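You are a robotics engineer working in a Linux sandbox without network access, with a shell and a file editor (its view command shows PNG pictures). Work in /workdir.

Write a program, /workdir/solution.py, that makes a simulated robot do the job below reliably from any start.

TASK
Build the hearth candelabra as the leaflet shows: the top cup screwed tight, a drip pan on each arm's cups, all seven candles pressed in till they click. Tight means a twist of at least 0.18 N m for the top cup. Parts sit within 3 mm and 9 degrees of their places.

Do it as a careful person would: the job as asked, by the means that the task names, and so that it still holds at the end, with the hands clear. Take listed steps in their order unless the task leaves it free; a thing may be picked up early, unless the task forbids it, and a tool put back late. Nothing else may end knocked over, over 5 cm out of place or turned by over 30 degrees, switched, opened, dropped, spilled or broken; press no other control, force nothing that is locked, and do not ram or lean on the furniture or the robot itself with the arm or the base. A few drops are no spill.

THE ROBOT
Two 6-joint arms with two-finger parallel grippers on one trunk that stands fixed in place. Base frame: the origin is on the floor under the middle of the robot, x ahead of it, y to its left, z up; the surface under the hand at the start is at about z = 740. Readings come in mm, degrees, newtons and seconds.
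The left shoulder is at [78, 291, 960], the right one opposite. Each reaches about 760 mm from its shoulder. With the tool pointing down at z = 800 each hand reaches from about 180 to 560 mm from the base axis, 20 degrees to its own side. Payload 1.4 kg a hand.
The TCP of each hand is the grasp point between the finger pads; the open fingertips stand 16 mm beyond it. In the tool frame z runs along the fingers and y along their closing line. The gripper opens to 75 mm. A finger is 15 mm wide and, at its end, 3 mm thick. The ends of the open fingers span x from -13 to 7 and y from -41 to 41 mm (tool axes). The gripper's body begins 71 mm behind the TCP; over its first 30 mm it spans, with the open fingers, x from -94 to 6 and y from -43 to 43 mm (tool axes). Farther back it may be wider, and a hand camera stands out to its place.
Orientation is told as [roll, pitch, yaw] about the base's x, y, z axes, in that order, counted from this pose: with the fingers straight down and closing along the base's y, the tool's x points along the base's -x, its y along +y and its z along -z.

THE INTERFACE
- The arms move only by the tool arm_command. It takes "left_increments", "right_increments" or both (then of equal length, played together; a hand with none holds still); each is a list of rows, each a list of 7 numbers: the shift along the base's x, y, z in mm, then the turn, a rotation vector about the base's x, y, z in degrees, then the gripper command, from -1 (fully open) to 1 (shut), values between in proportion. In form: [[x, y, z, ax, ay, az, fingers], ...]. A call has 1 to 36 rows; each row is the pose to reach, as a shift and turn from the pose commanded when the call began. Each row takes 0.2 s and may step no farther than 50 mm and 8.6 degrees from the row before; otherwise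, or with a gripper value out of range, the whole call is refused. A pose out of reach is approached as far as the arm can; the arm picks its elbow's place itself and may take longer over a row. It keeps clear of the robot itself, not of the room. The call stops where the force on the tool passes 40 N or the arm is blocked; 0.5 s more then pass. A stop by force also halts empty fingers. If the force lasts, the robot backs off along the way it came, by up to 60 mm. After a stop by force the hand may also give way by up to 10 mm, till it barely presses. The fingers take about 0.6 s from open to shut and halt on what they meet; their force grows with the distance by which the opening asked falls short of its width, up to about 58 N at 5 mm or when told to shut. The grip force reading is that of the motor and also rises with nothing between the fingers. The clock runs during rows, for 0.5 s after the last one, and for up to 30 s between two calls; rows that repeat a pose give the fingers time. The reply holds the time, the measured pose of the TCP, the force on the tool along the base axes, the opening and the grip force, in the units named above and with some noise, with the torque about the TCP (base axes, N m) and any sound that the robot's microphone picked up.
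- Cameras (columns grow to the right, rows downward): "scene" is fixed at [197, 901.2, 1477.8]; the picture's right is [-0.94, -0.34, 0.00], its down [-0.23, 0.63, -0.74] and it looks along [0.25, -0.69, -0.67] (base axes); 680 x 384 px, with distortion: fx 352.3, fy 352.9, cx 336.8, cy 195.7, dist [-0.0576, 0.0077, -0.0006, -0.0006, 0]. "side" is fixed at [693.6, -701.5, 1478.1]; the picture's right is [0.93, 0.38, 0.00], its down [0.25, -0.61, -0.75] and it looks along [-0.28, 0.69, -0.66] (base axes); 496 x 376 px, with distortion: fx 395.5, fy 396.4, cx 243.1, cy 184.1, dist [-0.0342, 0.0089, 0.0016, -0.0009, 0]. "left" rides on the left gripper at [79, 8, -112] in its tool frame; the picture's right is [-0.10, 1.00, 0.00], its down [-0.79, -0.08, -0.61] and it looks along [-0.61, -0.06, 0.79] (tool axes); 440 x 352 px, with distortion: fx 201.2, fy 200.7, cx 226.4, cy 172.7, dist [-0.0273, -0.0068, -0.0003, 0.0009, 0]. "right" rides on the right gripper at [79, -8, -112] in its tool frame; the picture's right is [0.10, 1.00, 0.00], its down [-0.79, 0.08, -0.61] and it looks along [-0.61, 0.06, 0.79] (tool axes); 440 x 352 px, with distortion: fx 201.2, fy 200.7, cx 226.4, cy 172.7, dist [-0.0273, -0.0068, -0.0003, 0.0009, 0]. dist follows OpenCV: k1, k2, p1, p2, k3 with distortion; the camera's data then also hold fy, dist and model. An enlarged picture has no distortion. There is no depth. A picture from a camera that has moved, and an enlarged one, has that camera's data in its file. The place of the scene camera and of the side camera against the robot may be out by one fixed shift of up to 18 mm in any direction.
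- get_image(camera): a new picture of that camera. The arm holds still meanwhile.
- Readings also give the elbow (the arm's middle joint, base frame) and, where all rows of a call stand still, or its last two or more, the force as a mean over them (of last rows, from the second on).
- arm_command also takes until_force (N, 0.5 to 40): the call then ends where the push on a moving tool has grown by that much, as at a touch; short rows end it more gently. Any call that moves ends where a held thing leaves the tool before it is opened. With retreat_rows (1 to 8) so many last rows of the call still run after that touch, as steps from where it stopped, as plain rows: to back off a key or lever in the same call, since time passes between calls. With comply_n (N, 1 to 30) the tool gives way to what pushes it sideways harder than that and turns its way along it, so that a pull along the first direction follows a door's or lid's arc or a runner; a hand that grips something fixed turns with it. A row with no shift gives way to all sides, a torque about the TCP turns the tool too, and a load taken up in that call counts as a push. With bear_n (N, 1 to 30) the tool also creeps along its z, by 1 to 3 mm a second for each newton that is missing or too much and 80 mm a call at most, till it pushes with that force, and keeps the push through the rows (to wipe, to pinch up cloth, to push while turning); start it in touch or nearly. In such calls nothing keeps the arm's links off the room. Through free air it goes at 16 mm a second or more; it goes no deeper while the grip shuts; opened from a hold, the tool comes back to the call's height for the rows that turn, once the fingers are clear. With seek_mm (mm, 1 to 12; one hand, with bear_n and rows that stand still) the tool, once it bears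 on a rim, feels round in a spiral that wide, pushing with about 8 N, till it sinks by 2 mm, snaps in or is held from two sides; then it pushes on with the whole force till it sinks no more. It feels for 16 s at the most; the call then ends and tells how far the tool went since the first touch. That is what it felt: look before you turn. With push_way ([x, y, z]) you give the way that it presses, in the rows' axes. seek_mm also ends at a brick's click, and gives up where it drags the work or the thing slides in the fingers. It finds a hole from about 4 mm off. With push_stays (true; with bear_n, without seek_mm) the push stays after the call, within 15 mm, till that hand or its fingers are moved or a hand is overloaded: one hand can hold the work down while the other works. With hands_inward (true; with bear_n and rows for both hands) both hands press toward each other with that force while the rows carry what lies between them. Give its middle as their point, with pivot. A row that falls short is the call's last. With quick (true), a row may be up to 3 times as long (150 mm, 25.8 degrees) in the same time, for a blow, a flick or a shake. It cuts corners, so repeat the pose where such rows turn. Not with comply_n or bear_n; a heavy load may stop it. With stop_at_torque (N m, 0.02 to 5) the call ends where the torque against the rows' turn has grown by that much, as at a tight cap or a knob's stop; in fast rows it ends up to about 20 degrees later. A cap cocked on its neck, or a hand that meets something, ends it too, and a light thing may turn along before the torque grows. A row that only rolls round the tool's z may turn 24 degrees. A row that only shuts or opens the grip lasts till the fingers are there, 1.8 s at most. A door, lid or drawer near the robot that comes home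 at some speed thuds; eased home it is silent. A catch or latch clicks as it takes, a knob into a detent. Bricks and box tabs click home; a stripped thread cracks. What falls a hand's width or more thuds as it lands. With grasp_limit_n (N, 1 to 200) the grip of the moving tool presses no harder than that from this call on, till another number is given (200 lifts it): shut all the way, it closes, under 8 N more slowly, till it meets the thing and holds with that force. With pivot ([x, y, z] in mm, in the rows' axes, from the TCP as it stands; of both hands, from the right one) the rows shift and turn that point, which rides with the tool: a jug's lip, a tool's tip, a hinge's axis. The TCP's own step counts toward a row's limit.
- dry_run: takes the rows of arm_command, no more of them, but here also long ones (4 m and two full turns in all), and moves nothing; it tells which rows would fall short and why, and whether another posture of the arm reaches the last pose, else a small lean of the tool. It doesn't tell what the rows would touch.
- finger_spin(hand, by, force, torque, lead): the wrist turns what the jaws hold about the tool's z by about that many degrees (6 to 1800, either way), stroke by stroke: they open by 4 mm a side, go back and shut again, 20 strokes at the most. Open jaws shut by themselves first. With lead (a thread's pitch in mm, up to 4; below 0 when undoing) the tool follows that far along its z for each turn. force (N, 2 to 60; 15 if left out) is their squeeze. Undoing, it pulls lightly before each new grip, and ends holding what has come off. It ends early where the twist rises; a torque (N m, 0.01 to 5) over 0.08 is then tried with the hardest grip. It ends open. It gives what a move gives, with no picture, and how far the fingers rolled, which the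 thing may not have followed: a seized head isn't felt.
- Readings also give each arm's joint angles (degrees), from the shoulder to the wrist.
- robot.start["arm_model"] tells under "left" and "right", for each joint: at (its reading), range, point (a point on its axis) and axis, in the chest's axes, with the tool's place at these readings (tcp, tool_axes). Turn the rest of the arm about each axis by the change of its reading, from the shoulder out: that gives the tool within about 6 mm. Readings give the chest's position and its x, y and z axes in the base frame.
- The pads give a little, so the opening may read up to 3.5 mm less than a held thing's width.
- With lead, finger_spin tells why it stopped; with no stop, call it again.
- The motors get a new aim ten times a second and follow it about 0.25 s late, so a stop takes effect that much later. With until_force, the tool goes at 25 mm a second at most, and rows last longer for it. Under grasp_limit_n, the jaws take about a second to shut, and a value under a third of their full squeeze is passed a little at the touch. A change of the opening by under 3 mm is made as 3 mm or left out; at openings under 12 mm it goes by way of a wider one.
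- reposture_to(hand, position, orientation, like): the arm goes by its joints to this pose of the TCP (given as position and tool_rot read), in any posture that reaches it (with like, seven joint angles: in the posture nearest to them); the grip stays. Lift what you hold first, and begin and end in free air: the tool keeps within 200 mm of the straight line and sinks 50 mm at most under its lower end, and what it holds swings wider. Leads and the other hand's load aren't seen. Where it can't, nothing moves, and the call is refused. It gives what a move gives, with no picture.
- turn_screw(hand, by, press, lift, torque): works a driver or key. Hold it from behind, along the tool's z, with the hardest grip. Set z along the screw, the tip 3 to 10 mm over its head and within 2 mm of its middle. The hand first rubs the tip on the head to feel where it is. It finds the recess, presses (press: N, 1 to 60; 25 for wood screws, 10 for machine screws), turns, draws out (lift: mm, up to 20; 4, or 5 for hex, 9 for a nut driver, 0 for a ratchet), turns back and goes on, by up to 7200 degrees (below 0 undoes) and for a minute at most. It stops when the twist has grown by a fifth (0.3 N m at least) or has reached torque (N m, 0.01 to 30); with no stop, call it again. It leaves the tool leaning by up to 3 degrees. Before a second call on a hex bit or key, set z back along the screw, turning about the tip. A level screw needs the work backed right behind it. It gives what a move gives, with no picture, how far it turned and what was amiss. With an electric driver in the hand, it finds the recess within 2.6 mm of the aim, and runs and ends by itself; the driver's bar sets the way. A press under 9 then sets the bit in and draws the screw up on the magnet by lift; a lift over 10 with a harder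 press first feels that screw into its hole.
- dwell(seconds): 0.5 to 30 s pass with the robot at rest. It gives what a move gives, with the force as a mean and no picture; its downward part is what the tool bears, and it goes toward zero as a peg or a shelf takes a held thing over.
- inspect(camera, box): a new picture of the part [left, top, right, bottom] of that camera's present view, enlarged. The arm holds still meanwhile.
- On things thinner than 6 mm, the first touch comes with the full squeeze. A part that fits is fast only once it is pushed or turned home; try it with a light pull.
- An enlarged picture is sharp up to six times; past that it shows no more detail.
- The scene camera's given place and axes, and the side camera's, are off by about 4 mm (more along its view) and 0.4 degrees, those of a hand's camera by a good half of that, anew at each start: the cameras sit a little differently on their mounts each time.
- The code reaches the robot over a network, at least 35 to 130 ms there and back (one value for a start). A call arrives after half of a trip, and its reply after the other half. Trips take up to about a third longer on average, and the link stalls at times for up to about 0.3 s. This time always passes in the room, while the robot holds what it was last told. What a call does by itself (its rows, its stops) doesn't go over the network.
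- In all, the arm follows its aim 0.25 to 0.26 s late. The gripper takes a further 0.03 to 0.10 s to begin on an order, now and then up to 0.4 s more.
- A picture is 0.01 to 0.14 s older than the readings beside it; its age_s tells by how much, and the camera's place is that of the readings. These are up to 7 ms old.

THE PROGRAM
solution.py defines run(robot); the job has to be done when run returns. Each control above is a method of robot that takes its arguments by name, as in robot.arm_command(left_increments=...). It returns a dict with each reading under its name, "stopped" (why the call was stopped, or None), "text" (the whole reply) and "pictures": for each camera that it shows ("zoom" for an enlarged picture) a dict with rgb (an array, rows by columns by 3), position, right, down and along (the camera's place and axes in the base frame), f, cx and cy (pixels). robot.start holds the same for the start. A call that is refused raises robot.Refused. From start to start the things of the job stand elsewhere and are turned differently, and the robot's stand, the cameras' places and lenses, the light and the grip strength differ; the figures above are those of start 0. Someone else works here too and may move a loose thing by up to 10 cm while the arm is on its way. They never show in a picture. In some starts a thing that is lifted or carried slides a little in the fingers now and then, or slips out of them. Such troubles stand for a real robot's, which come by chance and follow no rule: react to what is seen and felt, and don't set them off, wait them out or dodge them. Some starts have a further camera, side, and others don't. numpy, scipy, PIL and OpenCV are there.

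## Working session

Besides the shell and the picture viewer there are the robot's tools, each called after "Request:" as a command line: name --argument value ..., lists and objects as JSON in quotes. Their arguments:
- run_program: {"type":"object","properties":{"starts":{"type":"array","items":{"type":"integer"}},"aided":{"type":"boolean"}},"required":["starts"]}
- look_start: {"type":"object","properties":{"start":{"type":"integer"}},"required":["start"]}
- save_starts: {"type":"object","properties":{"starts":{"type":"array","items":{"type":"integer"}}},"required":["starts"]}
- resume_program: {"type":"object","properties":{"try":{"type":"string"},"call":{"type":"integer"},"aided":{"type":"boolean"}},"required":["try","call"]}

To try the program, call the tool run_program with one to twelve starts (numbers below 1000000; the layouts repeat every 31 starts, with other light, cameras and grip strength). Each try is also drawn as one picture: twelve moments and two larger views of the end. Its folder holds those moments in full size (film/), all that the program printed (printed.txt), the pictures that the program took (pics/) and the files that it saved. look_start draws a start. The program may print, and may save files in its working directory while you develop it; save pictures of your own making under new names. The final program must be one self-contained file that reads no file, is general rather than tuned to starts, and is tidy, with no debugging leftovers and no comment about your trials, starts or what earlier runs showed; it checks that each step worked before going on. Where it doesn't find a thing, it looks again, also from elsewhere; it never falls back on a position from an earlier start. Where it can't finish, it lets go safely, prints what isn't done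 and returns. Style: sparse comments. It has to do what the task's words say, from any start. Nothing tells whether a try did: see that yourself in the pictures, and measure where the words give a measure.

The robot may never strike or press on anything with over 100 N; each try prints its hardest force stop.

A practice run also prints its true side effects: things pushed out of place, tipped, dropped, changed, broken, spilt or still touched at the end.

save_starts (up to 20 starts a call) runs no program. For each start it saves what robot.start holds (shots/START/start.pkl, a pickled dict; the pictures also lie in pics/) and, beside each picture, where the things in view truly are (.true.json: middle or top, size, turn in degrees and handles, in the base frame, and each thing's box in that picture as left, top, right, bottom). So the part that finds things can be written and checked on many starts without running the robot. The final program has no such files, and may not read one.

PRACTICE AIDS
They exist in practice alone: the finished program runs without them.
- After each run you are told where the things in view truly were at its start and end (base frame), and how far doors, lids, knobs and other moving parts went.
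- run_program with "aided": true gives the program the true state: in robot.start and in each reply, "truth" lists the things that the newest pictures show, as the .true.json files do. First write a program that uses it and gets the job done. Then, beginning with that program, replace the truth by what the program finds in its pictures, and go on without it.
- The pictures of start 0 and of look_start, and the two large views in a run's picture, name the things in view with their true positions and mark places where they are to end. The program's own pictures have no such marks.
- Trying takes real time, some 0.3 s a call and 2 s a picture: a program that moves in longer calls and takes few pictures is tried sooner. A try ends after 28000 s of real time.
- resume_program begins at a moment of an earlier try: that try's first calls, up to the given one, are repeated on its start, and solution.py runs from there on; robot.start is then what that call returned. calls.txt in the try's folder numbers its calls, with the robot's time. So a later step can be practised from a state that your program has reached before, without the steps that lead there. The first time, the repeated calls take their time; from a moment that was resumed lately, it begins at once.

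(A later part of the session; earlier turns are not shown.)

```bash
cd /workdir; ls runs | cut -d_ -f1 | uniq -c | tail -24 | tr '\n' ' '; echo; for r in 026 027 028 029 030 031 034 035 036 037 038 042 043 046; do grep -H "held thing left\|slipped out" runs/${r}_*/notes.txt 2>/dev/null | grep TROUBLE | cut -c1-120; done
```

```text
      1 022       1 023       1 024       4 025       3 026      12 027      12 028      12 029       2 031       8 032       8 033       1 034       1 035      12 036      12 037       2 038       1 039       1 040      12 041      12 042       1 043       1 044       1 045       3 046 
runs/027_start72/notes.txt:[138 205s] TROUBLE the drip pan slipped out of the fingers
runs/027_start73/notes.txt:[203 362s] TROUBLE the long arm slipped out of the fingers
runs/027_start75/notes.txt:[140 210s] TROUBLE the drip pan slipped out of the fingers
runs/027_start88/notes.txt:[693 1405s] TROUBLE the drip pan slipped out of the fingers
runs/027_start90/notes.txt:[264 530s] TROUBLE the sleeve slipped out of the fingers
runs/027_start90/notes.txt:[274 544s] TROUBLE the sleeve slipped out of the fingers
runs/028_start72/notes.txt:[544 1156s] TROUBLE the drip pan slipped out of the fingers
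runs/028_start73/notes.txt:[247 499s] TROUBLE the medium arm slipped out of the fingers
runs/028_start75/notes.txt:[713 1510s] TROUBLE the drip pan slipped out of the fingers
runs/028_start77/notes.txt:[484 1007s] TROUBLE the drip pan slipped out of the fingers
runs/028_start77/notes.txt:[584 1215s] TROUBLE the drip pan slipped out of the fingers
runs/028_start80/notes.txt:[510 735s] TROUBLE the foot slipped out of the fingers
runs/028_start80/notes.txt:[3460 4687s] TROUBLE the drip pan slipped out of the fingers
runs/029_start68/notes.txt:[248 483s] TROUBLE the sleeve slipped out of the fingers
runs/029_start68/notes.txt:[323 649s] TROUBLE the sleeve slipped out of the fingers
runs/029_start68/notes.txt:[364 732s] TROUBLE the short arm slipped out of the fingers
runs/029_start80/notes.txt:[191 375s] TROUBLE the drip pan slipped out of the fingers
runs/029_start80/notes.txt:[352 751s] TROUBLE the sleeve slipped out of the fingers
runs/029_start81/notes.txt:[225 426s] TROUBLE the medium arm slipped out of the fingers
runs/029_start82/notes.txt:[167 314s] TROUBLE the sleeve slipped out of the fingers
runs/029_start84/notes.txt:[173 312s] TROUBLE the sleeve slipped out of the fingers
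runs/029_start84/notes.txt:[543 1114s] TROUBLE the drip pan slipped out of the fingers
runs/029_start84/notes.txt:[637 1312s] TROUBLE the drip pan slipped out of the fingers
runs/029_start84/notes.txt:[649 1330s] TROUBLE the drip pan slipped out of the fingers
runs/029_start92/notes.txt:[309 586s] TROUBLE the long arm slipped out of the fingers
runs/029_start92/notes.txt:[729 1469s] TROUBLE the drip pan slipped out of the fingers
runs/036_start309/notes.txt:[232 454s] TROUBLE the long arm slipped out of the fingers
runs/036_start309/notes.txt:[664 1341s] TROUBLE the drip pan slipped out of the fingers
runs/036_start313/notes.txt:[453 884s] TROUBLE the drip pan slipped out of the fingers
runs/036_start313/notes.txt:[621 1237s] TROUBLE the drip pan slipped out of the fingers
runs/036_start314/notes.txt:[195 342s] TROUBLE the sleeve slipped out of the fingers
runs/036_start314/notes.txt:[354 675s] TROUBLE the sleeve slipped out of the fingers
runs/036_start314/notes.txt:[705 1406s] TROUBLE the drip pan slipped out of the fingers
runs/037_start324/notes.txt:[311 668s] TROUBLE the short arm slipped out of the fingers 
runs/037_start324/notes.txt:[532 1147s] TROUBLE the drip pan slipped out of the fingers 
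runs/037_start325/notes.txt:[123 215s] TROUBLE the foot slipped out of the fingers 
runs/037_start325/notes.txt:[543 1098s] TROUBLE the drip pan slipped out of the fingers 
runs/037_start326/notes.txt:[100 149s] TROUBLE the sleeve slipped out of the fingers 
runs/037_start326/notes.txt:[526 1094s] TROUBLE the drip pan slipped out of the fingers 
runs/037_start328/notes.txt:[226 429s] TROUBLE the foot slipped out of the fingers 
runs/037_start328/notes.txt:[310 589s] TROUBLE the long arm slipped out of the fingers 
runs/037_start331/notes.txt:[123 205s] TROUBLE the drip pan slipped out of the fingers 
runs/042_start364/notes.txt:[294 625s] TROUBLE the short arm slipped out of the fingers 
runs/042_start366/notes.txt:[237 474s] TROUBLE the sleeve slipped out of the fingers 
runs/042_start366/notes.txt:[650 1319s] TROUBLE the drip pan slipped out of the fingers 
runs/046_start328/notes.txt:[266 525s] TROUBLE the sleeve slipped out of the fingers 
```

```bash
cd /workdir && cat exp/inject.py; cat src/i_scan.py
```

```text
NAMES={'foot':'candelabra foot','sleeve':'brass sleeve','drip pan':'drip pan','top cup':'top cup','candle':'dinner candle','long arm':'long iron arm','medium arm':'medium iron arm','short arm':'short iron arm'}
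RATES={'foot':0.0,'sleeve':0.12,'drip pan':0.25,'top cup':0.4,'candle':0.22,'long arm':0.2,'medium arm':0.2,'short arm':0.2}
RNG=None
_grip=grip
def grip(bench,thing,plan):
    global RNG
    if RNG is None: RNG=np.random.default_rng(int(abs(sum(REC.start['left_position']))*10))
    _grip(bench,thing,plan)
    plan.hand.fuse=int(RNG.integers(6,30)) if thing.seat is None and RNG.random()<RATES[thing.kind.name] else None
_send=Hand.send
def send(s,aims,push=0.0,**o):
    aims=list(aims)
    if s.held and getattr(s,'fuse',None) is not None:
        if len(aims)>s.fuse:
            k,s.fuse,held=s.fuse,None,s.held
            if k: _send(s,aims[:k])
            p=held.middle.copy(); s.opening=s.held_width+5
            _send(s,(aims[k:k+3]+[aims[-1]]*3)[:3])
            try: s.fingers(0)
            finally:
                REC.dwell(seconds=1.5); REC.get_image(camera='scene')
                c=sorted(truth(NAMES[held.kind.name]),key=lambda t:np.hypot(t[0][0]-p[0],t[0][1]-p[1]))
                say('INJECTED',held.kind.name,p.round(0),'->',c[:1],[t for t in c[1:] if t[2]>20 and held.kind is not CUP])
            return True
        s.fuse-=len(aims)
    return _send(s,aims,push,**o)
Hand.send=send
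# ---------------------------------------------------------------- finding things on the table

COLOURS = {"wood": [RACK, FULL_RACK], "brass": [FOOT, *ARMS, CUP, PAN, SLEEVE], "pale": [CANDLE]}
AREAS = {"wood": (3000, 40000), "brass": (200, 9000), "pale": (250, 5000)}
# From where to look: the bearing (outward) and distance from the shoulder, the height, the tool's turn and its lean.
OUTLOOKS = [(20, 340, 1050, 0, 15), (0, 340, 980, 40, 0), (-30, 300, 980, 75, -15), (-30, 260, 980, 30, 0),
            (-30, 460, 980, -40, 15), (30, 380, 1020, 40, 15), (-5, 440, 1000, 0, 15), (-45, 300, 980, 10, 0),
            (-25, 500, 1030, 0, 30), (15, 220, 980, 0, 0), (5, 460, 1010, -25, 25), (-20, 380, 1100, 0, 30)]


def in_sight(hand, pic, kind, T):
    """The share of a thing that is in the picture and not behind the gripper."""
    points = apply(T, kind.skin)
    return np.mean(pic.sees(points) & ~hidden(points, pic.eye, gripper_solids(round(hand.width)), hand.pose))


def resting_poses(kind, tilt, pic, pixel):
    """A thing's poses, all round, with its most striking spot on a pixel."""
    period = 360 if tilt == 90 or kind in ARMS else 360 // len(kind.spins)
    for yaw in (0,) if kind.round and tilt != 90 else range(0, period, 10):
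        T = resting(kind, pose((0, 0, 0), about("z", yaw) @ about("y", tilt)))
        spot = apply(T, kind.spot)
        yield shifted(T, pic.on_level(pixel, spot[2]) - spot)


def agreement(pic, mask, solids, T, blockers):
    """How well the patches of a mask and some solids cover each other."""
    model, shown = cover(pic, [(solids, T)]), mask.astype(np.uint8)
    cv2.drawContours(shown, cv2.findContours(shown, cv2.RETR_EXTERNAL, cv2.CHAIN_APPROX_SIMPLE)[0], -1, 1, -1)
    near = morph(model, cv2.MORPH_DILATE, min(8 * pic.scale(T[:3, 3]), 30)) & ~cover(pic, blockers)
    return (near & model & (shown > 0)).sum() / ((near & (model | (shown > 0))).sum() + 1)


def best_match(bench, hand, pic, colour, choices):
    """The (kind, fit) that explains a picture best among choices of (kind, poses), or None."""
    blockers, masks = bench.blockers(hand, pic), colour_masks(pic, hand.table_tint)
    shape, rough = ~masks["table"], []
    occupied = morph(shape, cv2.MORPH_DILATE, 4).astype(np.float32)
    for kind, poses in choices:
        found = [(score * sample(occupied, pic.project(points[pic.sees(points)])[None]).mean() ** 2, T, kind)
                 for score, T in search(pic, kind.solids, poses, 60 if colour == "wood" else 15, blockers, 3)
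                 for points in [apply(T, kind.skin)] if pic.sees(points).any()]
        rough += sorted(found, key=lambda item: -item[0])[:1]
    best, most, least = None, 0, 0.58 if colour == "wood" else 0.45
    for _, T, kind in sorted(rough, key=lambda item: -item[0])[:5]:
        spread = bench.belief.spread(hand.camera.errors(apply(T, kind.spot)))
        spread += np.diag(vec(4, 4, 0, 6 * (kind is PAN), 6 * (kind is PAN), 4) ** 2)
        fit = locate(pic, kind.solids, T, kind.spot, spread, blockers, kind.round, 10)
        agreed = [agreement(pic, shape, kind.solids, fit.T, blockers),
                  agreement(pic, shape if colour == "wood" else masks[colour], kind.patches, fit.T, blockers)]
        say("    match", kind.name, round(T[2, 2]), _, fit.support, *agreed)
        if fit.support > least and min(agreed) > 0.7 and fit.support + sum(agreed) > most:
            best, most = (RACK if kind is FULL_RACK else kind, fit), fit.support + sum(agreed)
    return best


def identify(bench, hand, wide, pixel, colour):
    """Looks closely at a patch of colour, and adds the thing that it turns out to be."""
    pic = hand.zoom([wide.on_level(pixel, TABLE + 20)], 150 if colour == "wood" else 65)
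    kinds = [kind for kind in COLOURS[colour] if kind is not ARMS[1]]
    match = pic and best_match(bench, hand, pic, colour, [(kind, list(resting_poses(kind, tilt, wide, pixel)))
                                                          for kind in kinds for tilt in kind.tilts])
    if match and match[0] in ARMS:
        cup = match[1].T @ pose(match[0].spot)
        choices = [(kind, cup @ spun((-4, -2, 0, 2, 4)) @ pose(-kind.spot)) for kind in ARMS]
        choices = [(kind, poses) for kind, poses in choices if in_sight(hand, wide, kind, poses[2]) > 0.85]
        pic = choices and hand.zoom(apply(choices[0][1][2], choices[0][0].skin), 15)
        match = pic and best_match(bench, hand, pic, colour, choices)
    if not match or match[0] not in bench.missing() or in_sight(hand, wide, match[0], match[1].T) < 0.6:
        return
    kind, fit = match
    thing = bench.add(kind, resting(kind, fit.T), sigma=MOVED + ON_TABLE)
    terms = against(thing, hand.camera, apply(thing.pose, kind.spot))
    if not bench.believe(pic, terms, thing.pose, kind.spot, fit):
        # A pan may lie propped on something.
        bench.belief.doubt(thing, JOLTED * (kind is PAN), 1.0)
        if not bench.believe(pic, terms, thing.pose, kind.spot, fit):
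            bench.forget(thing)
    if kind is RACK and thing in bench.things:
        count_candles(bench, hand, thing)
    say("  found", kind.name, thing in bench.things, thing.middle)


def count_candles(bench, hand, rack):
    eye = apply(inv(rack.pose), hand.camera.pose[:3, 3])
    for hole in sorted(RACK_HOLES, key=lambda hole: np.linalg.norm(hole - eye)):
        T = rack.pose @ pose(hole)
        if CANDLE in bench.missing() and all(apart(t.pose, T) > 15 for t in bench.things):
            candle = bench.add(CANDLE, T, rack, SEATED)
            if not bench.measure(hand, candle, least=0.55):
                bench.forget(candle)


def scan(bench, hand):
    """Takes a wide picture, forgets the things that are gone from it and looks for those that are missing."""
    pic = hand.view()
    gripper = morph(cover(pic, bench.blockers(hand, pic)[:1]), cv2.MORPH_DILATE, 4)
    if hand.table_tint is None:
        x, y, _ = np.moveaxis(pic.on_level(np.dstack(np.indices(gripper.shape)[::-1]), TABLE), 2, 0)
        hand.table_tint = np.median(tints(pic)[~gripper & (np.abs(x - 450) < 150) & (np.abs(y) < 450)], 0)
    masks = colour_masks(pic, hand.table_tint)
    table = morph(masks["table"], cv2.MORPH_OPEN, 2) & ~gripper
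    for thing in [t for t in bench.things if t.parent is None and in_sight(hand, pic, t.kind, t.pose) > 0.6]:
        if deviation(bench.belief.spread(against(thing, hand.camera, thing.middle))) > 3:
            bench.measure(hand, thing)
            pic.T = hand.camera.pose
        own = cover(pic, [(thing.kind.solids, thing.pose)]) & ~gripper
        bare = (own & table).sum() / (own.sum() + 1)
        if bare > 0.3 and not any(t.seat for t in bench.things if t.root is thing):
            if bare > 0.7 or not bench.measure(hand, thing, unsettled(thing)):
                bench.forget(thing)
            pic.T = hand.camera.pose
    for rack in bench.of(RACK):
        if in_sight(hand, pic, RACK, raised(rack.pose, 70)) > 0.6:
            count_candles(bench, hand, rack)
    inside, cut = filled(pic, [b for b in blobs(table) if len(b) > 400][:1]), gripper.copy()
    cut[[0, -1]] = cut[:, [0, -1]] = True
    for colour, kinds in COLOURS.items():
        if colour == "pale" and (bench.table_edges is None or RACK in bench.missing()):
            break
        racked = [(CANDLE.solids, rack.pose @ pose(hole)) for rack in bench.of(RACK) for hole in RACK_HOLES]
        known = cover(pic, bench.blockers(hand, pic) + racked * (colour == "pale"))
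        mask = morph(masks[colour], cv2.MORPH_CLOSE, 8 if colour == "wood" else 1)
        for blob in blobs(mask & ~morph(known, cv2.MORPH_DILATE, 3)):
            area = len(blob) / pic.scale(pic.on_level(blob.mean(0), TABLE)) ** 2
            if (set(kinds) & bench.missing() and AREAS[colour][0] < area < AREAS[colour][1]
                    and share(inside, blob) > 0.4 and share(cut, blob) < 0.01
                    and share(cover(pic, bench.blockers(hand, pic)[1:]), blob) < 0.5):
                say("  seed", colour, pic.on_level(blob.mean(0), TABLE + 15), area)
                identify(bench, hand, pic, blob.mean(0), colour)
                pic.T = hand.camera.pose
    if deviation(bench.belief.spread(hand.camera.errors(pic.on_level(pic.centre, TABLE)))) < 12:
        return [(pic, table, masks["pale"] & ~gripper)]
    return []


def chart(bench, views):
    """Finds the table's edges, and puts up sloping walls where something pale, like the leaflet, stands at its back."""
    cells = np.dstack([*np.meshgrid(np.arange(100, 900, 10), np.arange(-900, 1000, 10)), np.full((190, 80), TABLE)])
    table, blocked = np.zeros((2, 190, 80), bool)
    for pic, table_pixels, pale in views:
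        known = morph(cover(pic, [(t.kind.solids, t.pose) for t in bench.things]), cv2.MORPH_DILATE, 8)
        for grid, mask in ((table, table_pixels), (blocked, morph(pale & ~known, cv2.MORPH_OPEN, 2))):
            grid |= pic.sees(cells) & (sample(mask.astype(np.float32), pic.project(cells)) > 0.9)
    if not blobs(table):
        raise Trouble("the table isn't found")
    columns, rows = blobs(table)[0].T
    bench.table_edges = ConvexHull(cells[rows, columns, :2]).equations
    behind = cells[morph(blocked & ~table, cv2.MORPH_OPEN, 1) & (cells[..., 0] > 600)]
    for y in range(-600, 801, 50):
        strip = behind[np.abs(behind[:, 1] - y) <= 25, 0]
        if len(strip):
            face = pose((strip.min(), y, TABLE), about("y", 20))
            bench.walls.append((face @ pose((150, 0, 0)), vec(150, 25, 260), 0.0))


def look_from(bench, hand, outlook):
    azimuth, radius, height, yaw, lean = outlook
    p = shoulder(hand.side) * [1, 1, 0] + radius * heading(azimuth * SIDE[hand.side]) + height * UP
    T = tool_pose(p, (azimuth + yaw) * SIDE[hand.side], lean)
    bench.park(bench.other(hand))
    if not bench.is_free(hand, T, 25):
        return []
    hand.opening = 75.0
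    bench.travel(hand, T)
    return scan(bench, hand)


def look_back(bench, hand):
    """Scans the place where a hand has been at work."""
    T = raised(hand.pose, np.clip(TABLE + 170 - hand.pose[2, 3], 0, 90))
    with contextlib.suppress(Trouble):
        if bench.is_free(hand, T, 20):
            bench.travel(hand, T)
            hand.fingers(75)
    scan(bench, hand)


def survey(bench, hands):
    """Looks from one place after another as long as something is missing; the first time it also charts the table."""
    first, views = bench.table_edges is None, []
    for batch in (OUTLOOKS[:4], OUTLOOKS[4:8], OUTLOOKS[8:]):
        for hand, outlook in itertools.product(hands, batch):
            if bench.missing() or first and outlook in OUTLOOKS[:4]:
                views += look_from(bench, hand, outlook)
    if first:
        chart(bench, views)


def viewpoints(bench, hand, thing):
    """Yields a hand as it stands, and then hands that are brought to other places from which a thing shows well."""
    yield hand
    skin, options = apply(thing.pose, thing.kind.skin), []
    for hand, yaw, lean in itertools.product(bench.hands, (0, -40, 40), (0, 20, 40, 60)):
        T = tool_pose(thing.middle, bearing(thing.middle - shoulder(hand.side)) + yaw, lean) @ pose((-30, 0, -130))
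        if bench.is_free(hand, T, 25):
            eye = apply(T, hand.camera.T[:3, 3])
            behind = [hidden(skin, eye, t.kind.solids, t.pose) for t in bench.things if t is not thing]
            options.append((np.any(behind, 0).mean() + 0.1 * (hand is not bench.hands[0]), hand, T))
    for _, hand, T in sorted(options, key=lambda option: option[0])[:3]:
        bench.park(bench.other(hand))
        bench.travel(hand, T)
        yield hand
```

```bash
cd /workdir && ./final.sh && cp solution.py tmp/final_047.py && md5sum solution.py && rm -rf tmp/src_047 && cp -r src tmp/src_047 && diff tmp/final_041.py solution.py; sed -n 1,40p solution.py
```

```text
unused local chart grid
unused local edges eye
2325 lines; 0 over 120; longest 120 ; comments 33
f596719294961538c7617fb7243284b4  solution.py
798c798
<         self.held, self.held_width = None, 0.0
---
>         self.held, self.held_width, self.hold = None, 0.0, None
830c830
<         arm = np.r_[[(0, 0, 0, 0, 1, 0)] * 2, [(0, 0, 0, 1 - k, k, 0) for k in (0, 0.5, 1)],
---
>         arm = np.r_[[(0, 0, 0, 1 - k, k, 0) for k in (1, 1, 0.7, 1, 0.5, 0)],
832c832
<         arm[..., :2, :] += axes[..., 4:5, :] * [[25], [55]]
---
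>         arm[..., :3, :] += axes[..., 4:5, :] * [[30], [68], [68]]
834c834
<         radii = np.r_[own[:, 3], [38] * 2, [42] * 3, [45] * 6]
---
>         radii = np.r_[own[:, 3], [42] * 6, [45] * 6]
1568c1568
<     hand.held, hand.held_width, hand.heard = thing, width, ""
---
>     hand.held, hand.held_width, hand.hold, hand.heard = thing, width, thing.T, ""
1590c1590
<     """Measures how the held thing sits now: it may have slid in the fingers, or swung between them."""
---
>     """Measures how the held thing sits now: it may have slid, still be as it was gripped, or have swung."""
1593c1593,1600
<     return bench.measure(hand, thing, {thing: SLID}, least=0.55) or bench.measure(hand, thing, {thing: SWUNG})
---
>     if bench.measure(hand, thing, {thing: SLID}, least=0.55):
>         return True
>     before, thing.T = thing.T, hand.hold
>     bench.belief.doubt(thing, IN_HAND)
>     if bench.measure(hand, thing, least=0.6):
>         return True
>     thing.T = before
>     return bench.measure(hand, thing, {thing: SWUNG})
"""Builds the hearth candelabra.

The hand cameras fit edge models of the parts, and a Kalman filter tracks the parts together with the arms' errors.
Lengths are in millimetres, angles in degrees and forces in newtons; a pose is a 4 x 4 matrix.
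"""

import collections
import contextlib
import functools
import itertools
import math

import cv2
import numpy as np
from scipy.sparse.csgraph import dijkstra
from scipy.spatial import ConvexHull, cKDTree
from scipy.spatial.transform import Rotation

UP = np.array([0.0, 0.0, 1.0])
TOOL_DOWN = np.diag([-1.0, 1.0, -1.0])
SIDE = {"left": 1.0, "right": -1.0}


def vec(*values):
    return np.array(values, float)


def unit(v):
    return v / (np.linalg.norm(v) + 1e-12)


def wrap(angle, period=360.0):
    return (angle + period / 2) % period - period / 2


def turn(rotvec):
    """Rotation matrix of a rotation vector in degrees."""
    return cv2.Rodrigues(np.radians(np.asarray(rotvec, float)))[0]
```

Request:
run_program --starts '[1013,1014,1015,1016,1017,1018,1019,1020,1021,1022,1023,1041]'

```text
start 1013: the program ran to its end; ended at 1804 s after 895 calls; force stops 0; side effects: none; picture: runs/047_start1013/film.png
truly, at the start (base frame, mm): candelabra foot middle [403.0, -140.0, 827.0], turned -91.0 degrees; brass sleeve middle [285.0, 126.0, 754.0], turned -27.0 degrees; long iron arm middle [484.0, 270.0, 760.0], turned 176.0 degrees; brass sleeve middle [269.0, 33.0, 754.0], turned 12.0 degrees; medium iron arm middle [499.0, 32.0, 760.0], turned 150.0 degrees; brass sleeve middle [493.0, 204.0, 754.0], turned -170.0 degrees; short iron arm middle [399.0, 422.0, 760.0], turned -135.0 degrees; drip pan middle [305.0, -333.0, 745.0], turned -75.0 degrees; drip pan middle [258.0, -95.0, 745.0], turned 127.0 degrees; drip pan middle [223.0, -408.0, 745.0], turned 13.0 degrees; drip pan middle [401.0, -408.0, 745.0], turned -83.0 degrees; drip pan middle [490.0, -528.0, 745.0], turned 96.0 degrees; drip pan middle [530.0, -184.0, 745.0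], turned -19.0 degrees; top cup middle [327.0, -9.0, 756.0], turned -63.0 degrees; dinner candle middle [474.0, -269.0, 794.0], turned -87.0 degrees; dinner candle middle [476.0, -321.0, 794.0], turned -87.0 degrees
truly, at the end (base frame, mm): candelabra foot middle [320.0, -16.0, 827.0], turned -30.0 degrees; brass sleeve middle [320.0, -17.0, 790.0], turned 64.0 degrees; long iron arm middle [320.0, -16.0, 824.0], turned 90.0 degrees; brass sleeve middle [320.0, -17.0, 874.0], turned 175.0 degrees; medium iron arm middle [320.0, -16.0, 866.0], turned 149.0 degrees; brass sleeve middle [320.0, -17.0, 832.0], turned -8.0 degrees; short iron arm middle [320.0, -16.0, 908.0], turned -151.0 degrees; drip pan middle [321.0, -152.0, 825.0], turned -34.0 degrees; drip pan middle [411.0, -70.0, 867.0], turned 28.0 degrees; drip pan middle [386.0, 19.0, 909.0], turned -22.0 degrees; drip pan middle [254.0, -53.0, 909.0], turned 78.0 degrees; drip pan middle [319.0, 118.0, 825.0], turned -176.0 degrees; drip pan middle [230.0, 38.0, 867.0], turned 6.0 degrees; top cup middle [320.0, -16.0, 922.0], turned 69.0 degrees; dinner candle middle [319.0, 119.0, 870.0], turned -27.0 degrees; dinner candle middle [320.0, -16.0, 969.0], turned -32.0 degrees
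The candelabra is built.

start 1014: the program ran to its end; ended at 1859 s after 944 calls; force stops 0; side effects: none; picture: runs/047_start1014/film.png
truly, at the start (base frame, mm): candelabra foot middle [345.0, 197.0, 827.0], turned -90.0 degrees; brass sleeve middle [520.0, 137.0, 754.0], turned -156.0 degrees; long iron arm middle [446.0, 477.0, 760.0], turned 5.0 degrees; brass sleeve middle [483.0, 25.0, 754.0], turned -163.0 degrees; medium iron arm middle [448.0, 407.0, 760.0], turned 0.0 degrees; brass sleeve middle [338.0, 622.0, 754.0], turned -80.0 degrees; short iron arm middle [546.0, 604.0, 760.0], turned 11.0 degrees; drip pan middle [372.0, 45.0, 745.0], turned 16.0 degrees; drip pan middle [427.0, -298.0, 745.0], turned 40.0 degrees; drip pan middle [385.0, -63.0, 745.0], turned -119.0 degrees; drip pan middle [327.0, -147.0, 745.0], turned -18.0 degrees; drip pan middle [628.0, 56.0, 745.0], turned -165.0 degrees; drip pan middle [336.0, -333.0, 745.0], turned -31.0 degrees; top cup middle [633.0, 354.0, 756.0], turned -41.0 degrees; dinner candle middle [509.0, -36.0, 794.0], turned -93.0 degrees; dinner candle middle [506.0, -88.0, 794.0], turned -93.0 degrees
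truly, at the end (base frame, mm): candelabra foot middle [319.0, 41.0, 827.0], turned -121.0 degrees; brass sleeve middle [319.0, 41.0, 874.0], turned 169.0 degrees; long iron arm middle [319.0, 41.0, 824.0], turned -121.0 degrees; brass sleeve middle [319.0, 40.0, 832.0], turned 171.0 degrees; medium iron arm middle [319.0, 41.0, 866.0], turned -61.0 degrees; brass sleeve middle [319.0, 41.0, 790.0], turned 39.0 degrees; short iron arm middle [319.0, 41.0, 908.0], turned -1.0 degrees; drip pan middle [388.0, 156.0, 825.0], turned 50.0 degrees; drip pan middle [248.0, -75.0, 825.0], turned 51.0 degrees; drip pan middle [268.0, 133.0, 867.0], turned -121.0 degrees; drip pan middle [244.0, 43.0, 909.0], turned 28.0 degrees; drip pan middle [394.0, 38.0, 909.0], turned -178.0 degrees; drip pan middle [371.0, -51.0, 867.0], turned -68.0 degrees; top cup middle [319.0, 41.0, 922.0], turned 123.0 degrees; dinner candle middle [389.0, 156.0, 870.0], turned -60.0 degrees; dinner candle middle [370.0, -51.0, 912.0], turned -74.0 degrees
The candelabra is built.

start 1015: the program ran to its end; ended at 1716 s after 850 calls; force stops 0; side effects: none; picture: runs/047_start1015/film.png
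truly, at the start (base frame, mm): candelabra foot middle [463.0, 99.0, 827.0], turned -91.0 degrees; brass sleeve middle [271.0, 114.0, 754.0], turned 169.0 degrees; long iron arm middle [460.0, 430.0, 760.0], turned 0.0 degrees; brass sleeve middle [628.0, 178.0, 754.0], turned 87.0 degrees; medium iron arm middle [557.0, 364.0, 760.0], turned 179.0 degrees; brass sleeve middle [545.0, 266.0, 754.0], turned -104.0 degrees; short iron arm middle [401.0, 574.0, 760.0], turned -6.0 degrees; drip pan middle [306.0, -207.0, 745.0], turned 124.0 degrees; drip pan middle [470.0, -18.0, 745.0], turned -87.0 degrees; drip pan middle [366.0, -309.0, 745.0], turned 52.0 degrees; drip pan middle [363.0, -33.0, 745.0], turned -72.0 degrees; drip pan middle [467.0, -202.0, 745.0], turned -122.0 degrees; drip pan middle [561.0, -368.0, 745.0], turned -79.0 degrees; top cup middle [364.0, 313.0, 756.0], turned -110.0 degrees; dinner candle middle [564.0, -97.0, 794.0], turned -97.0 degrees; dinner candle middle [558.0, -149.0, 794.0], turned -97.0 degrees
truly, at the end (base frame, mm): candelabra foot middle [333.0, 45.0, 827.0], turned -120.0 degrees; brass sleeve middle [333.0, 45.0, 790.0], turned 94.0 degrees; long iron arm middle [333.0, 45.0, 824.0], turned 60.0 degrees; brass sleeve middle [332.0, 46.0, 874.0], turned 63.0 degrees; medium iron arm middle [333.0, 45.0, 866.0], turned 119.0 degrees; brass sleeve middle [334.0, 45.0, 832.0], turned -151.0 degrees; short iron arm middle [333.0, 45.0, 908.0], turned -1.0 degrees; drip pan middle [263.0, -72.0, 825.0], turned 111.0 degrees; drip pan middle [402.0, 161.0, 825.0], turned -160.0 degrees; drip pan middle [281.0, 137.0, 867.0], turned 117.0 degrees; drip pan middle [383.0, -47.0, 867.0], turned -138.0 degrees; drip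 pan middle [257.0, 46.0, 909.0], turned 172.0 degrees; drip pan middle [408.0, 43.0, 909.0], turned -24.0 degrees; top cup middle [333.0, 45.0, 922.0], turned 0.0 degrees; dinner candle middle [258.0, 46.0, 954.0], turned -61.0 degrees; dinner candle middle [384.0, -47.0, 912.0], turned -74.0 degrees
The candelabra is built.

start 1016: the program ran to its end; ended at 1925 s after 963 calls; force stops 0; side effects: none; picture: runs/047_start1016/film.png
truly, at the start (base frame, mm): candelabra foot middle [534.0, 208.0, 827.0], turned -77.0 degrees; brass sleeve middle [310.0, 197.0, 754.0], turned -84.0 degrees; long iron arm middle [413.0, 468.0, 760.0], turned 0.0 degrees; brass sleeve middle [337.0, 307.0, 754.0], turned -18.0 degrees; medium iron arm middle [373.0, 361.0, 760.0], turned 1.0 degrees; brass sleeve middle [555.0, 45.0, 754.0], turned -163.0 degrees; short iron arm middle [479.0, 634.0, 760.0], turned -131.0 degrees; drip pan middle [475.0, 46.0, 745.0], turned 56.0 degrees; drip pan middle [362.0, -210.0, 745.0], turned 129.0 degrees; drip pan middle [308.0, -338.0, 745.0], turned -114.0 degrees; drip pan middle [609.0, -43.0, 745.0], turned 173.0 degrees; drip pan middle [378.0, 73.0, 745.0], turned 3.0 degrees; drip pan middle [401.0, -299.0, 745.0], turned -3.0 degrees; top cup middle [395.0, 141.0, 756.0], turned 1.0 degrees; dinner candle middle [481.0, -63.0, 794.0], turned -91.0 degrees; dinner candle middle [479.0, -115.0, 794.0], turned -91.0 degrees
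truly, at the end (base frame, mm): candelabra foot middle [310.0, 20.0, 827.0], turned -121.0 degrees; brass sleeve middle [310.0, 19.0, 790.0], turned -14.0 degrees; long iron arm middle [310.0, 20.0, 824.0], turned 59.0 degrees; brass sleeve middle [310.0, 20.0, 832.0], turned -176.0 degrees; medium iron arm middle [310.0, 20.0, 866.0], turned -61.0 degrees; brass sleeve middle [309.0, 19.0, 874.0], turned 175.0 degrees; short iron arm middle [310.0, 20.0, 908.0], turned 176.0 degrees; drip pan middle [379.0, 135.0, 825.0], turned 150.0 degrees; drip pan middle [259.0, 111.0, 867.0], turned -72.0 degrees; drip pan middle [384.0, 15.0, 909.0], turned -45.0 degrees; drip pan middle [236.0, 24.0, 909.0], turned -165.0 degrees; drip pan middle [239.0, -96.0, 825.0], turned -108.0 degrees; drip pan middle [360.0, -73.0, 867.0], turned -6.0 degrees; top cup middle [310.0, 20.0, 922.0], turned 168.0 degrees; dinner candle middle [361.0, -72.0, 912.0], turned -133.0 degrees; dinner candle middle [235.0, 25.0, 954.0], turned -42.0 degrees
The candelabra is built.

start 1017: the program ran to its end; ended at 1799 s after 880 calls; force stops 0; side effects: none; picture: runs/047_start1017/film.png
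truly, at the start (base frame, mm): candelabra foot middle [485.0, 88.0, 827.0], turned 160.0 degrees; brass sleeve middle [357.0, 17.0, 754.0], turned -102.0 degrees; long iron arm middle [426.0, 388.0, 760.0], turned 8.0 degrees; brass sleeve middle [650.0, 77.0, 754.0], turned -42.0 degrees; medium iron arm middle [545.0, 286.0, 760.0], turned 178.0 degrees; brass sleeve middle [666.0, -16.0, 754.0], turned -106.0 degrees; short iron arm middle [374.0, 506.0, 760.0], turned 179.0 degrees; drip pan middle [288.0, 168.0, 745.0], turned 105.0 degrees; drip pan middle [384.0, -76.0, 745.0], turned -151.0 degrees; drip pan middle [298.0, -60.0, 745.0], turned 163.0 degrees; drip pan middle [302.0, -415.0, 745.0], turned 96.0 degrees; drip pan middle [431.0, -297.0, 745.0], turned -130.0 degrees; drip pan middle [390.0, -171.0, 745.0], turned 52.0 degrees; top cup middle [593.0, -107.0, 756.0], turned 88.0 degrees; dinner candle middle [524.0, -196.0, 794.0], turned -68.0 degrees; dinner candle middle [543.0, -244.0, 794.0], turned -68.0 degrees
truly, at the end (base frame, mm): candelabra foot middle [335.0, 25.0, 827.0], turned 134.0 degrees; brass sleeve middle [335.0, 25.0, 790.0], turned -4.0 degrees; long iron arm middle [335.0, 25.0, 824.0], turned 74.0 degrees; brass sleeve middle [335.0, 24.0, 832.0], turned -61.0 degrees; medium iron arm middle [335.0, 25.0, 866.0], turned 134.0 degrees; brass sleeve middle [335.0, 25.0, 874.0], turned -61.0 degrees; short iron arm middle [335.0, 25.0, 908.0], turned -166.0 degrees; drip pan middle [371.0, 154.0, 825.0], turned 54.0 degrees; drip pan middle [408.0, -51.0, 867.0], turned 173.0 degrees; drip pan middle [262.0, 100.0, 867.0], turned -110.0 degrees; drip pan middle [298.0, -105.0, 825.0], turned 147.0 degrees; drip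 pan middle [407.0, 43.0, 909.0], turned -81.0 degrees; drip pan middle [262.0, 6.0, 909.0], turned 66.0 degrees; top cup middle [335.0, 25.0, 922.0], turned -20.0 degrees; dinner candle middle [261.0, 100.0, 912.0], turned -23.0 degrees; dinner candle middle [298.0, -105.0, 870.0], turned 38.0 degrees
The candelabra is built.

start 1018: the program ran to its end; ended at 2153 s after 1008 calls; force stops 0; side effects: none; picture: runs/047_start1018/film.png
truly, at the start (base frame, mm): candelabra foot middle [638.0, 125.0, 827.0], turned -53.0 degrees; brass sleeve middle [409.0, 33.0, 754.0], turned 64.0 degrees; long iron arm middle [480.0, 433.0, 760.0], turned 0.0 degrees; brass sleeve middle [512.0, 291.0, 754.0], turned -164.0 degrees; medium iron arm middle [505.0, 346.0, 760.0], turned 1.0 degrees; brass sleeve middle [338.0, 216.0, 754.0], turned 89.0 degrees; short iron arm middle [486.0, 568.0, 760.0], turned -12.0 degrees; drip pan middle [622.0, -47.0, 745.0], turned 92.0 degrees; drip pan middle [480.0, -397.0, 745.0], turned -93.0 degrees; drip pan middle [407.0, -206.0, 745.0], turned -10.0 degrees; drip pan middle [456.0, 177.0, 745.0], turned -3.0 degrees; drip pan middle [355.0, 145.0, 745.0], turned -150.0 degrees; drip pan middle [576.0, -341.0, 745.0], turned -39.0 degrees; top cup middle [717.0, 327.0, 756.0], turned -156.0 degrees; dinner candle middle [485.0, -36.0, 794.0], turned -88.0 degrees; dinner candle middle [487.0, -88.0, 794.0], turned -88.0 degrees
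truly, at the end (base frame, mm): candelabra foot middle [386.0, 160.0, 827.0], turned -60.0 degrees; brass sleeve middle [386.0, 160.0, 790.0], turned 48.0 degrees; long iron arm middle [386.0, 160.0, 824.0], turned 0.0 degrees; brass sleeve middle [387.0, 160.0, 832.0], turned -7.0 degrees; medium iron arm middle [386.0, 160.0, 866.0], turned 60.0 degrees; short iron arm middle [386.0, 160.0, 908.0], turned -60.0 degrees; drip pan middle [423.0, 95.0, 909.0], turned 95.0 degrees; drip pan middle [349.0, 226.0, 909.0], turned 28.0 degrees; drip pan middle [522.0, 160.0, 825.0], turned 100.0 degrees; drip pan middle [251.0, 160.0, 825.0], turned -31.0 degrees; drip pan middle [333.0, 69.0, 867.0], turned 45.0 degrees; drip pan middle [440.0, 251.0, 867.0], turned -137.0 degrees; top cup middle [386.0, 160.0, 922.0], turned -22.0 degrees; dinner candle middle [521.0, 160.0, 870.0], turned -85.0 degrees; dinner candle middle [440.0, 250.0, 912.0], turned -49.0 degrees; dinner candle middle [424.0, 95.0, 954.0], turned -60.0 degrees
The candelabra is built.

start 1019: the program ran to its end; ended at 1813 s after 863 calls; force stops 0; side effects: none; picture: runs/047_start1019/film.png
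truly, at the start (base frame, mm): candelabra foot middle [497.0, 97.0, 827.0], turned 84.0 degrees; brass sleeve middle [338.0, 131.0, 754.0], turned 86.0 degrees; long iron arm middle [471.0, 381.0, 760.0], turned 8.0 degrees; brass sleeve middle [618.0, -94.0, 754.0], turned -43.0 degrees; medium iron arm middle [564.0, 233.0, 760.0], turned -7.0 degrees; brass sleeve middle [640.0, 29.0, 754.0], turned -100.0 degrees; short iron arm middle [383.0, 532.0, 760.0], turned 134.0 degrees; drip pan middle [343.0, 18.0, 745.0], turned -36.0 degrees; drip pan middle [408.0, -459.0, 745.0], turned 136.0 degrees; drip pan middle [564.0, -443.0, 745.0], turned 7.0 degrees; drip pan middle [460.0, -289.0, 745.0], turned -104.0 degrees; drip pan middle [345.0, -177.0, 745.0], turned 16.0 degrees; drip pan middle [492.0, -59.0, 745.0], turned 161.0 degrees; top cup middle [678.0, 134.0, 756.0], turned -91.0 degrees; dinner candle middle [541.0, -161.0, 794.0], turned -94.0 degrees; dinner candle middle [538.0, -213.0, 794.0], turned -94.0 degrees
truly, at the end (base frame, mm): candelabra foot middle [331.0, 41.0, 827.0], turned 75.0 degrees; brass sleeve middle [331.0, 41.0, 790.0], turned 126.0 degrees; long iron arm middle [331.0, 41.0, 824.0], turned 74.0 degrees; brass sleeve middle [331.0, 42.0, 832.0], turned 14.0 degrees; medium iron arm middle [331.0, 41.0, 866.0], turned -46.0 degrees; brass sleeve middle [331.0, 41.0, 874.0], turned -120.0 degrees; short iron arm middle [331.0, 41.0, 908.0], turned -166.0 degrees; drip pan middle [258.0, 118.0, 867.0], turned 86.0 degrees; drip pan middle [368.0, 172.0, 825.0], turned -150.0 degrees; drip pan middle [259.0, 24.0, 909.0], turned 79.0 degrees; drip pan middle [404.0, 60.0, 909.0], turned -54.0 degrees; drip pan middle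 [295.0, -88.0, 825.0], turned 18.0 degrees; drip pan middle [404.0, -34.0, 867.0], turned -139.0 degrees; top cup middle [331.0, 41.0, 922.0], turned -107.0 degrees; dinner candle middle [258.0, 23.0, 954.0], turned -46.0 degrees; dinner candle middle [404.0, -35.0, 912.0], turned -70.0 degrees
The candelabra is built.

start 1020: the program ran to its end; ended at 2021 s after 959 calls; force stops 0; side effects: none; picture: runs/047_start1020/film.png
truly, at the start (base frame, mm): candelabra foot middle [474.0, 250.0, 827.0], turned 101.0 degrees; brass sleeve middle [282.0, 337.0, 754.0], turned -7.0 degrees; long iron arm middle [589.0, 482.0, 760.0], turned 1.0 degrees; brass sleeve middle [270.0, 182.0, 754.0], turned 169.0 degrees; medium iron arm middle [466.0, 676.0, 760.0], turned -1.0 degrees; brass sleeve middle [351.0, 327.0, 754.0], turned 178.0 degrees; short iron arm middle [329.0, 559.0, 760.0], turned -7.0 degrees; drip pan middle [543.0, -201.0, 745.0], turned -24.0 degrees; drip pan middle [421.0, -153.0, 745.0], turned 9.0 degrees; drip pan middle [400.0, -356.0, 745.0], turned -10.0 degrees; drip pan middle [342.0, 188.0, 745.0], turned -109.0 degrees; drip pan middle [277.0, 94.0, 745.0], turned 153.0 degrees; drip pan middle [341.0, -19.0, 745.0], turned -52.0 degrees; top cup middle [424.0, 113.0, 756.0], turned 0.0 degrees; dinner candle middle [500.0, 62.0, 794.0], turned -94.0 degrees; dinner candle middle [496.0, 10.0, 794.0], turned -94.0 degrees
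truly, at the end (base frame, mm): candelabra foot middle [321.0, 159.0, 827.0], turned 60.0 degrees; brass sleeve middle [321.0, 160.0, 874.0], turned -41.0 degrees; long iron arm middle [321.0, 159.0, 824.0], turned 59.0 degrees; brass sleeve middle [321.0, 160.0, 832.0], turned -96.0 degrees; medium iron arm middle [321.0, 159.0, 866.0], turned -61.0 degrees; brass sleeve middle [321.0, 160.0, 790.0], turned 71.0 degrees; short iron arm middle [321.0, 159.0, 908.0], turned -1.0 degrees; drip pan middle [372.0, 67.0, 867.0], turned 20.0 degrees; drip pan middle [271.0, 251.0, 867.0], turned 57.0 degrees; drip pan middle [397.0, 158.0, 909.0], turned 39.0 degrees; drip pan middle [246.0, 160.0, 909.0], turned -110.0 degrees; drip pan middle [391.0, 276.0, 825.0], turned -79.0 degrees; drip pan middle [253.0, 42.0, 825.0], turned -76.0 degrees; top cup middle [321.0, 159.0, 922.0], turned -94.0 degrees; dinner candle middle [390.0, 275.0, 870.0], turned -87.0 degrees; dinner candle middle [270.0, 251.0, 912.0], turned -131.0 degrees
The candelabra is built.

start 1021: the program ran to its end; ended at 1884 s after 884 calls; force stops 0; side effects: none; picture: runs/047_start1021/film.png
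truly, at the start (base frame, mm): candelabra foot middle [459.0, -1.0, 827.0], turned 92.0 degrees; brass sleeve middle [601.0, 125.0, 754.0], turned -87.0 degrees; long iron arm middle [397.0, 323.0, 760.0], turned 176.0 degrees; brass sleeve middle [588.0, 247.0, 754.0], turned 50.0 degrees; medium iron arm middle [399.0, 209.0, 760.0], turned -3.0 degrees; brass sleeve middle [335.0, -41.0, 754.0], turned 78.0 degrees; short iron arm middle [354.0, 461.0, 760.0], turned -104.0 degrees; drip pan middle [334.0, -285.0, 745.0], turned 31.0 degrees; drip pan middle [322.0, -455.0, 745.0], turned 50.0 degrees; drip pan middle [555.0, -452.0, 745.0], turned -132.0 degrees; drip pan middle [323.0, -121.0, 745.0], turned -24.0 degrees; drip pan middle [428.0, -128.0, 745.0], turned 26.0 degrees; drip pan middle [686.0, -247.0, 745.0], turned -115.0 degrees; top cup middle [343.0, 19.0, 756.0], turned 63.0 degrees; dinner candle middle [474.0, -210.0, 794.0], turned -90.0 degrees; dinner candle middle [474.0, -262.0, 794.0], turned -90.0 degrees
truly, at the end (base frame, mm): candelabra foot middle [320.0, 18.0, 827.0], turned 120.0 degrees; brass sleeve middle [319.0, 19.0, 874.0], turned -123.0 degrees; long iron arm middle [320.0, 18.0, 824.0], turned 59.0 degrees; brass sleeve middle [320.0, 18.0, 832.0], turned 173.0 degrees; medium iron arm middle [320.0, 18.0, 866.0], turned -60.0 degrees; brass sleeve middle [320.0, 19.0, 790.0], turned -32.0 degrees; short iron arm middle [320.0, 18.0, 908.0], turned 179.0 degrees; drip pan middle [388.0, 134.0, 825.0], turned 65.0 degrees; drip pan middle [249.0, -98.0, 825.0], turned 98.0 degrees; drip pan middle [244.0, 19.0, 909.0], turned 155.0 degrees; drip pan middle [372.0, -73.0, 867.0], turned 11.0 degrees; drip pan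 middle [268.0, 110.0, 867.0], turned 94.0 degrees; drip pan middle [394.0, 18.0, 909.0], turned -128.0 degrees; top cup middle [320.0, 18.0, 922.0], turned -80.0 degrees; dinner candle middle [267.0, 110.0, 912.0], turned -48.0 degrees; dinner candle middle [250.0, -97.0, 870.0], turned -49.0 degrees
The candelabra is built.

start 1022: the program ran to its end; ended at 2108 s after 1032 calls; force stops 0; side effects: none; picture: runs/047_start1022/film.png
truly, at the start (base frame, mm): candelabra foot middle [558.0, -88.0, 827.0], turned 20.0 degrees; brass sleeve middle [419.0, 70.0, 754.0], turned 165.0 degrees; long iron arm middle [485.0, 283.0, 760.0], turned 3.0 degrees; brass sleeve middle [373.0, 28.0, 754.0], turned -169.0 degrees; medium iron arm middle [406.0, 216.0, 760.0], turned -1.0 degrees; brass sleeve middle [579.0, 89.0, 754.0], turned -130.0 degrees; short iron arm middle [468.0, 454.0, 760.0], turned 27.0 degrees; drip pan middle [319.0, -245.0, 745.0], turned 144.0 degrees; drip pan middle [346.0, -160.0, 745.0], turned -165.0 degrees; drip pan middle [431.0, -228.0, 745.0], turned -62.0 degrees; drip pan middle [355.0, -65.0, 745.0], turned -72.0 degrees; drip pan middle [416.0, -326.0, 745.0], turned -73.0 degrees; drip pan middle [525.0, -555.0, 745.0], turned -54.0 degrees; top cup middle [330.0, 79.0, 756.0], turned -8.0 degrees; dinner candle middle [535.0, -289.0, 794.0], turned -89.0 degrees; dinner candle middle [536.0, -341.0, 794.0], turned -89.0 degrees
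truly, at the end (base frame, mm): candelabra foot middle [333.0, 25.0, 827.0], turned 0.0 degrees; brass sleeve middle [332.0, 25.0, 832.0], turned -134.0 degrees; long iron arm middle [332.0, 25.0, 824.0], turned 60.0 degrees; brass sleeve middle [333.0, 25.0, 790.0], turned -35.0 degrees; medium iron arm middle [332.0, 25.0, 866.0], turned -60.0 degrees; brass sleeve middle [332.0, 25.0, 874.0], turned -150.0 degrees; short iron arm middle [333.0, 25.0, 908.0], turned 0.0 degrees; drip pan middle [264.0, -93.0, 825.0], turned 147.0 degrees; drip pan middle [400.0, 141.0, 825.0], turned -80.0 degrees; drip pan middle [280.0, 116.0, 867.0], turned 92.0 degrees; drip pan middle [385.0, -66.0, 867.0], turned -171.0 degrees; drip pan middle [257.0, 24.0, 909.0], turned -49.0 degrees; drip pan middle [407.0, 24.0, 909.0], turned 18.0 degrees; top cup middle [333.0, 25.0, 922.0], turned 135.0 degrees; dinner candle middle [265.0, -92.0, 870.0], turned -121.0 degrees; dinner candle middle [280.0, 116.0, 912.0], turned -24.0 degrees
The candelabra is built.

start 1023: the program ran to its end; ended at 1857 s after 888 calls; force stops 0; side effects: none; picture: runs/047_start1023/film.png
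truly, at the start (base frame, mm): candelabra foot middle [483.0, 116.0, 827.0], turned 91.0 degrees; brass sleeve middle [242.0, 247.0, 754.0], turned 20.0 degrees; long iron arm middle [515.0, 433.0, 760.0], turned 0.0 degrees; brass sleeve middle [450.0, 263.0, 754.0], turned 71.0 degrees; medium iron arm middle [473.0, 339.0, 760.0], turned 1.0 degrees; brass sleeve middle [359.0, 53.0, 754.0], turned 158.0 degrees; short iron arm middle [344.0, 578.0, 760.0], turned 23.0 degrees; drip pan middle [281.0, 10.0, 745.0], turned 154.0 degrees; drip pan middle [430.0, -53.0, 745.0], turned 163.0 degrees; drip pan middle [343.0, -252.0, 745.0], turned 151.0 degrees; drip pan middle [391.0, 239.0, 745.0], turned 92.0 degrees; drip pan middle [356.0, -400.0, 745.0], turned 13.0 degrees; drip pan middle [542.0, -8.0, 745.0], turned -50.0 degrees; top cup middle [325.0, 203.0, 756.0], turned -78.0 degrees; dinner candle middle [490.0, -135.0, 794.0], turned -94.0 degrees; dinner candle middle [486.0, -187.0, 794.0], turned -94.0 degrees
truly, at the end (base frame, mm): candelabra foot middle [320.0, 26.0, 827.0], turned 60.0 degrees; brass sleeve middle [320.0, 26.0, 832.0], turned 79.0 degrees; long iron arm middle [320.0, 26.0, 824.0], turned -121.0 degrees; brass sleeve middle [319.0, 26.0, 874.0], turned 34.0 degrees; medium iron arm middle [320.0, 26.0, 866.0], turned -61.0 degrees; brass sleeve middle [320.0, 26.0, 790.0], turned -118.0 degrees; short iron arm middle [320.0, 26.0, 908.0], turned -1.0 degrees; drip pan middle [372.0, -65.0, 867.0], turned 90.0 degrees; drip pan middle [245.0, 28.0, 909.0], turned 140.0 degrees; drip pan middle [250.0, -90.0, 825.0], turned 151.0 degrees; drip pan middle [388.0, 142.0, 825.0], turned 116.0 degrees; drip pan middle [268.0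, 118.0, 867.0], turned -168.0 degrees; drip pan middle [394.0, 25.0, 909.0], turned -40.0 degrees; top cup middle [320.0, 26.0, 922.0], turned 100.0 degrees; dinner candle middle [251.0, -90.0, 870.0], turned -110.0 degrees; dinner candle middle [320.0, 26.0, 969.0], turned -61.0 degrees
The candelabra is built.

start 1041: the program ran to its end; ended at 1866 s after 938 calls; force stops 0; side effects: none; picture: runs/047_start1041/film.png
truly, at the start (base frame, mm): candelabra foot middle [537.0, 73.0, 827.0], turned 66.0 degrees; brass sleeve middle [427.0, 434.0, 754.0], turned 33.0 degrees; long iron arm middle [394.0, 380.0, 760.0], turned -1.0 degrees; brass sleeve middle [316.0, 205.0, 754.0], turned -159.0 degrees; medium iron arm middle [514.0, 240.0, 760.0], turned -8.0 degrees; brass sleeve middle [243.0, 107.0, 754.0], turned 24.0 degrees; short iron arm middle [480.0, 565.0, 760.0], turned 14.0 degrees; drip pan middle [279.0, -13.0, 745.0], turned -14.0 degrees; drip pan middle [472.0, -77.0, 745.0], turned -107.0 degrees; drip pan middle [286.0, -239.0, 745.0], turned 124.0 degrees; drip pan middle [401.0, -169.0, 745.0], turned -141.0 degrees; drip pan middle [371.0, -50.0, 745.0], turned -168.0 degrees; drip pan middle [270.0, -114.0, 745.0], turned 50.0 degrees; top cup middle [327.0, 85.0, 756.0], turned 14.0 degrees; dinner candle middle [536.0, -164.0, 794.0], turned -95.0 degrees; dinner candle middle [531.0, -216.0, 794.0], turned -95.0 degrees
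truly, at the end (base frame, mm): candelabra foot middle [321.0, 23.0, 827.0], turned 60.0 degrees; brass sleeve middle [321.0, 22.0, 874.0], turned -40.0 degrees; long iron arm middle [321.0, 23.0, 824.0], turned 59.0 degrees; brass sleeve middle [322.0, 22.0, 790.0], turned -94.0 degrees; medium iron arm middle [321.0, 23.0, 866.0], turned -61.0 degrees; brass sleeve middle [321.0, 22.0, 832.0], turned 144.0 degrees; short iron arm middle [321.0, 23.0, 908.0], turned -1.0 degrees; drip pan middle [374.0, -68.0, 867.0], turned -28.0 degrees; drip pan middle [396.0, 22.0, 909.0], turned -87.0 degrees; drip pan middle [247.0, 24.0, 909.0], turned 112.0 degrees; drip pan middle [270.0, 115.0, 867.0], turned 3.0 degrees; drip pan middle [390.0, 138.0, 825.0], turned 167.0 degrees; drip pan middle [252.0, -94.0, 825.0], turned 16.0 degrees; top cup middle [321.0, 23.0, 922.0], turned 134.0 degrees; dinner candle middle [373.0, -69.0, 912.0], turned -156.0 degrees; dinner candle middle [270.0, 114.0, 912.0], turned -49.0 degrees
The candelabra is built.
```

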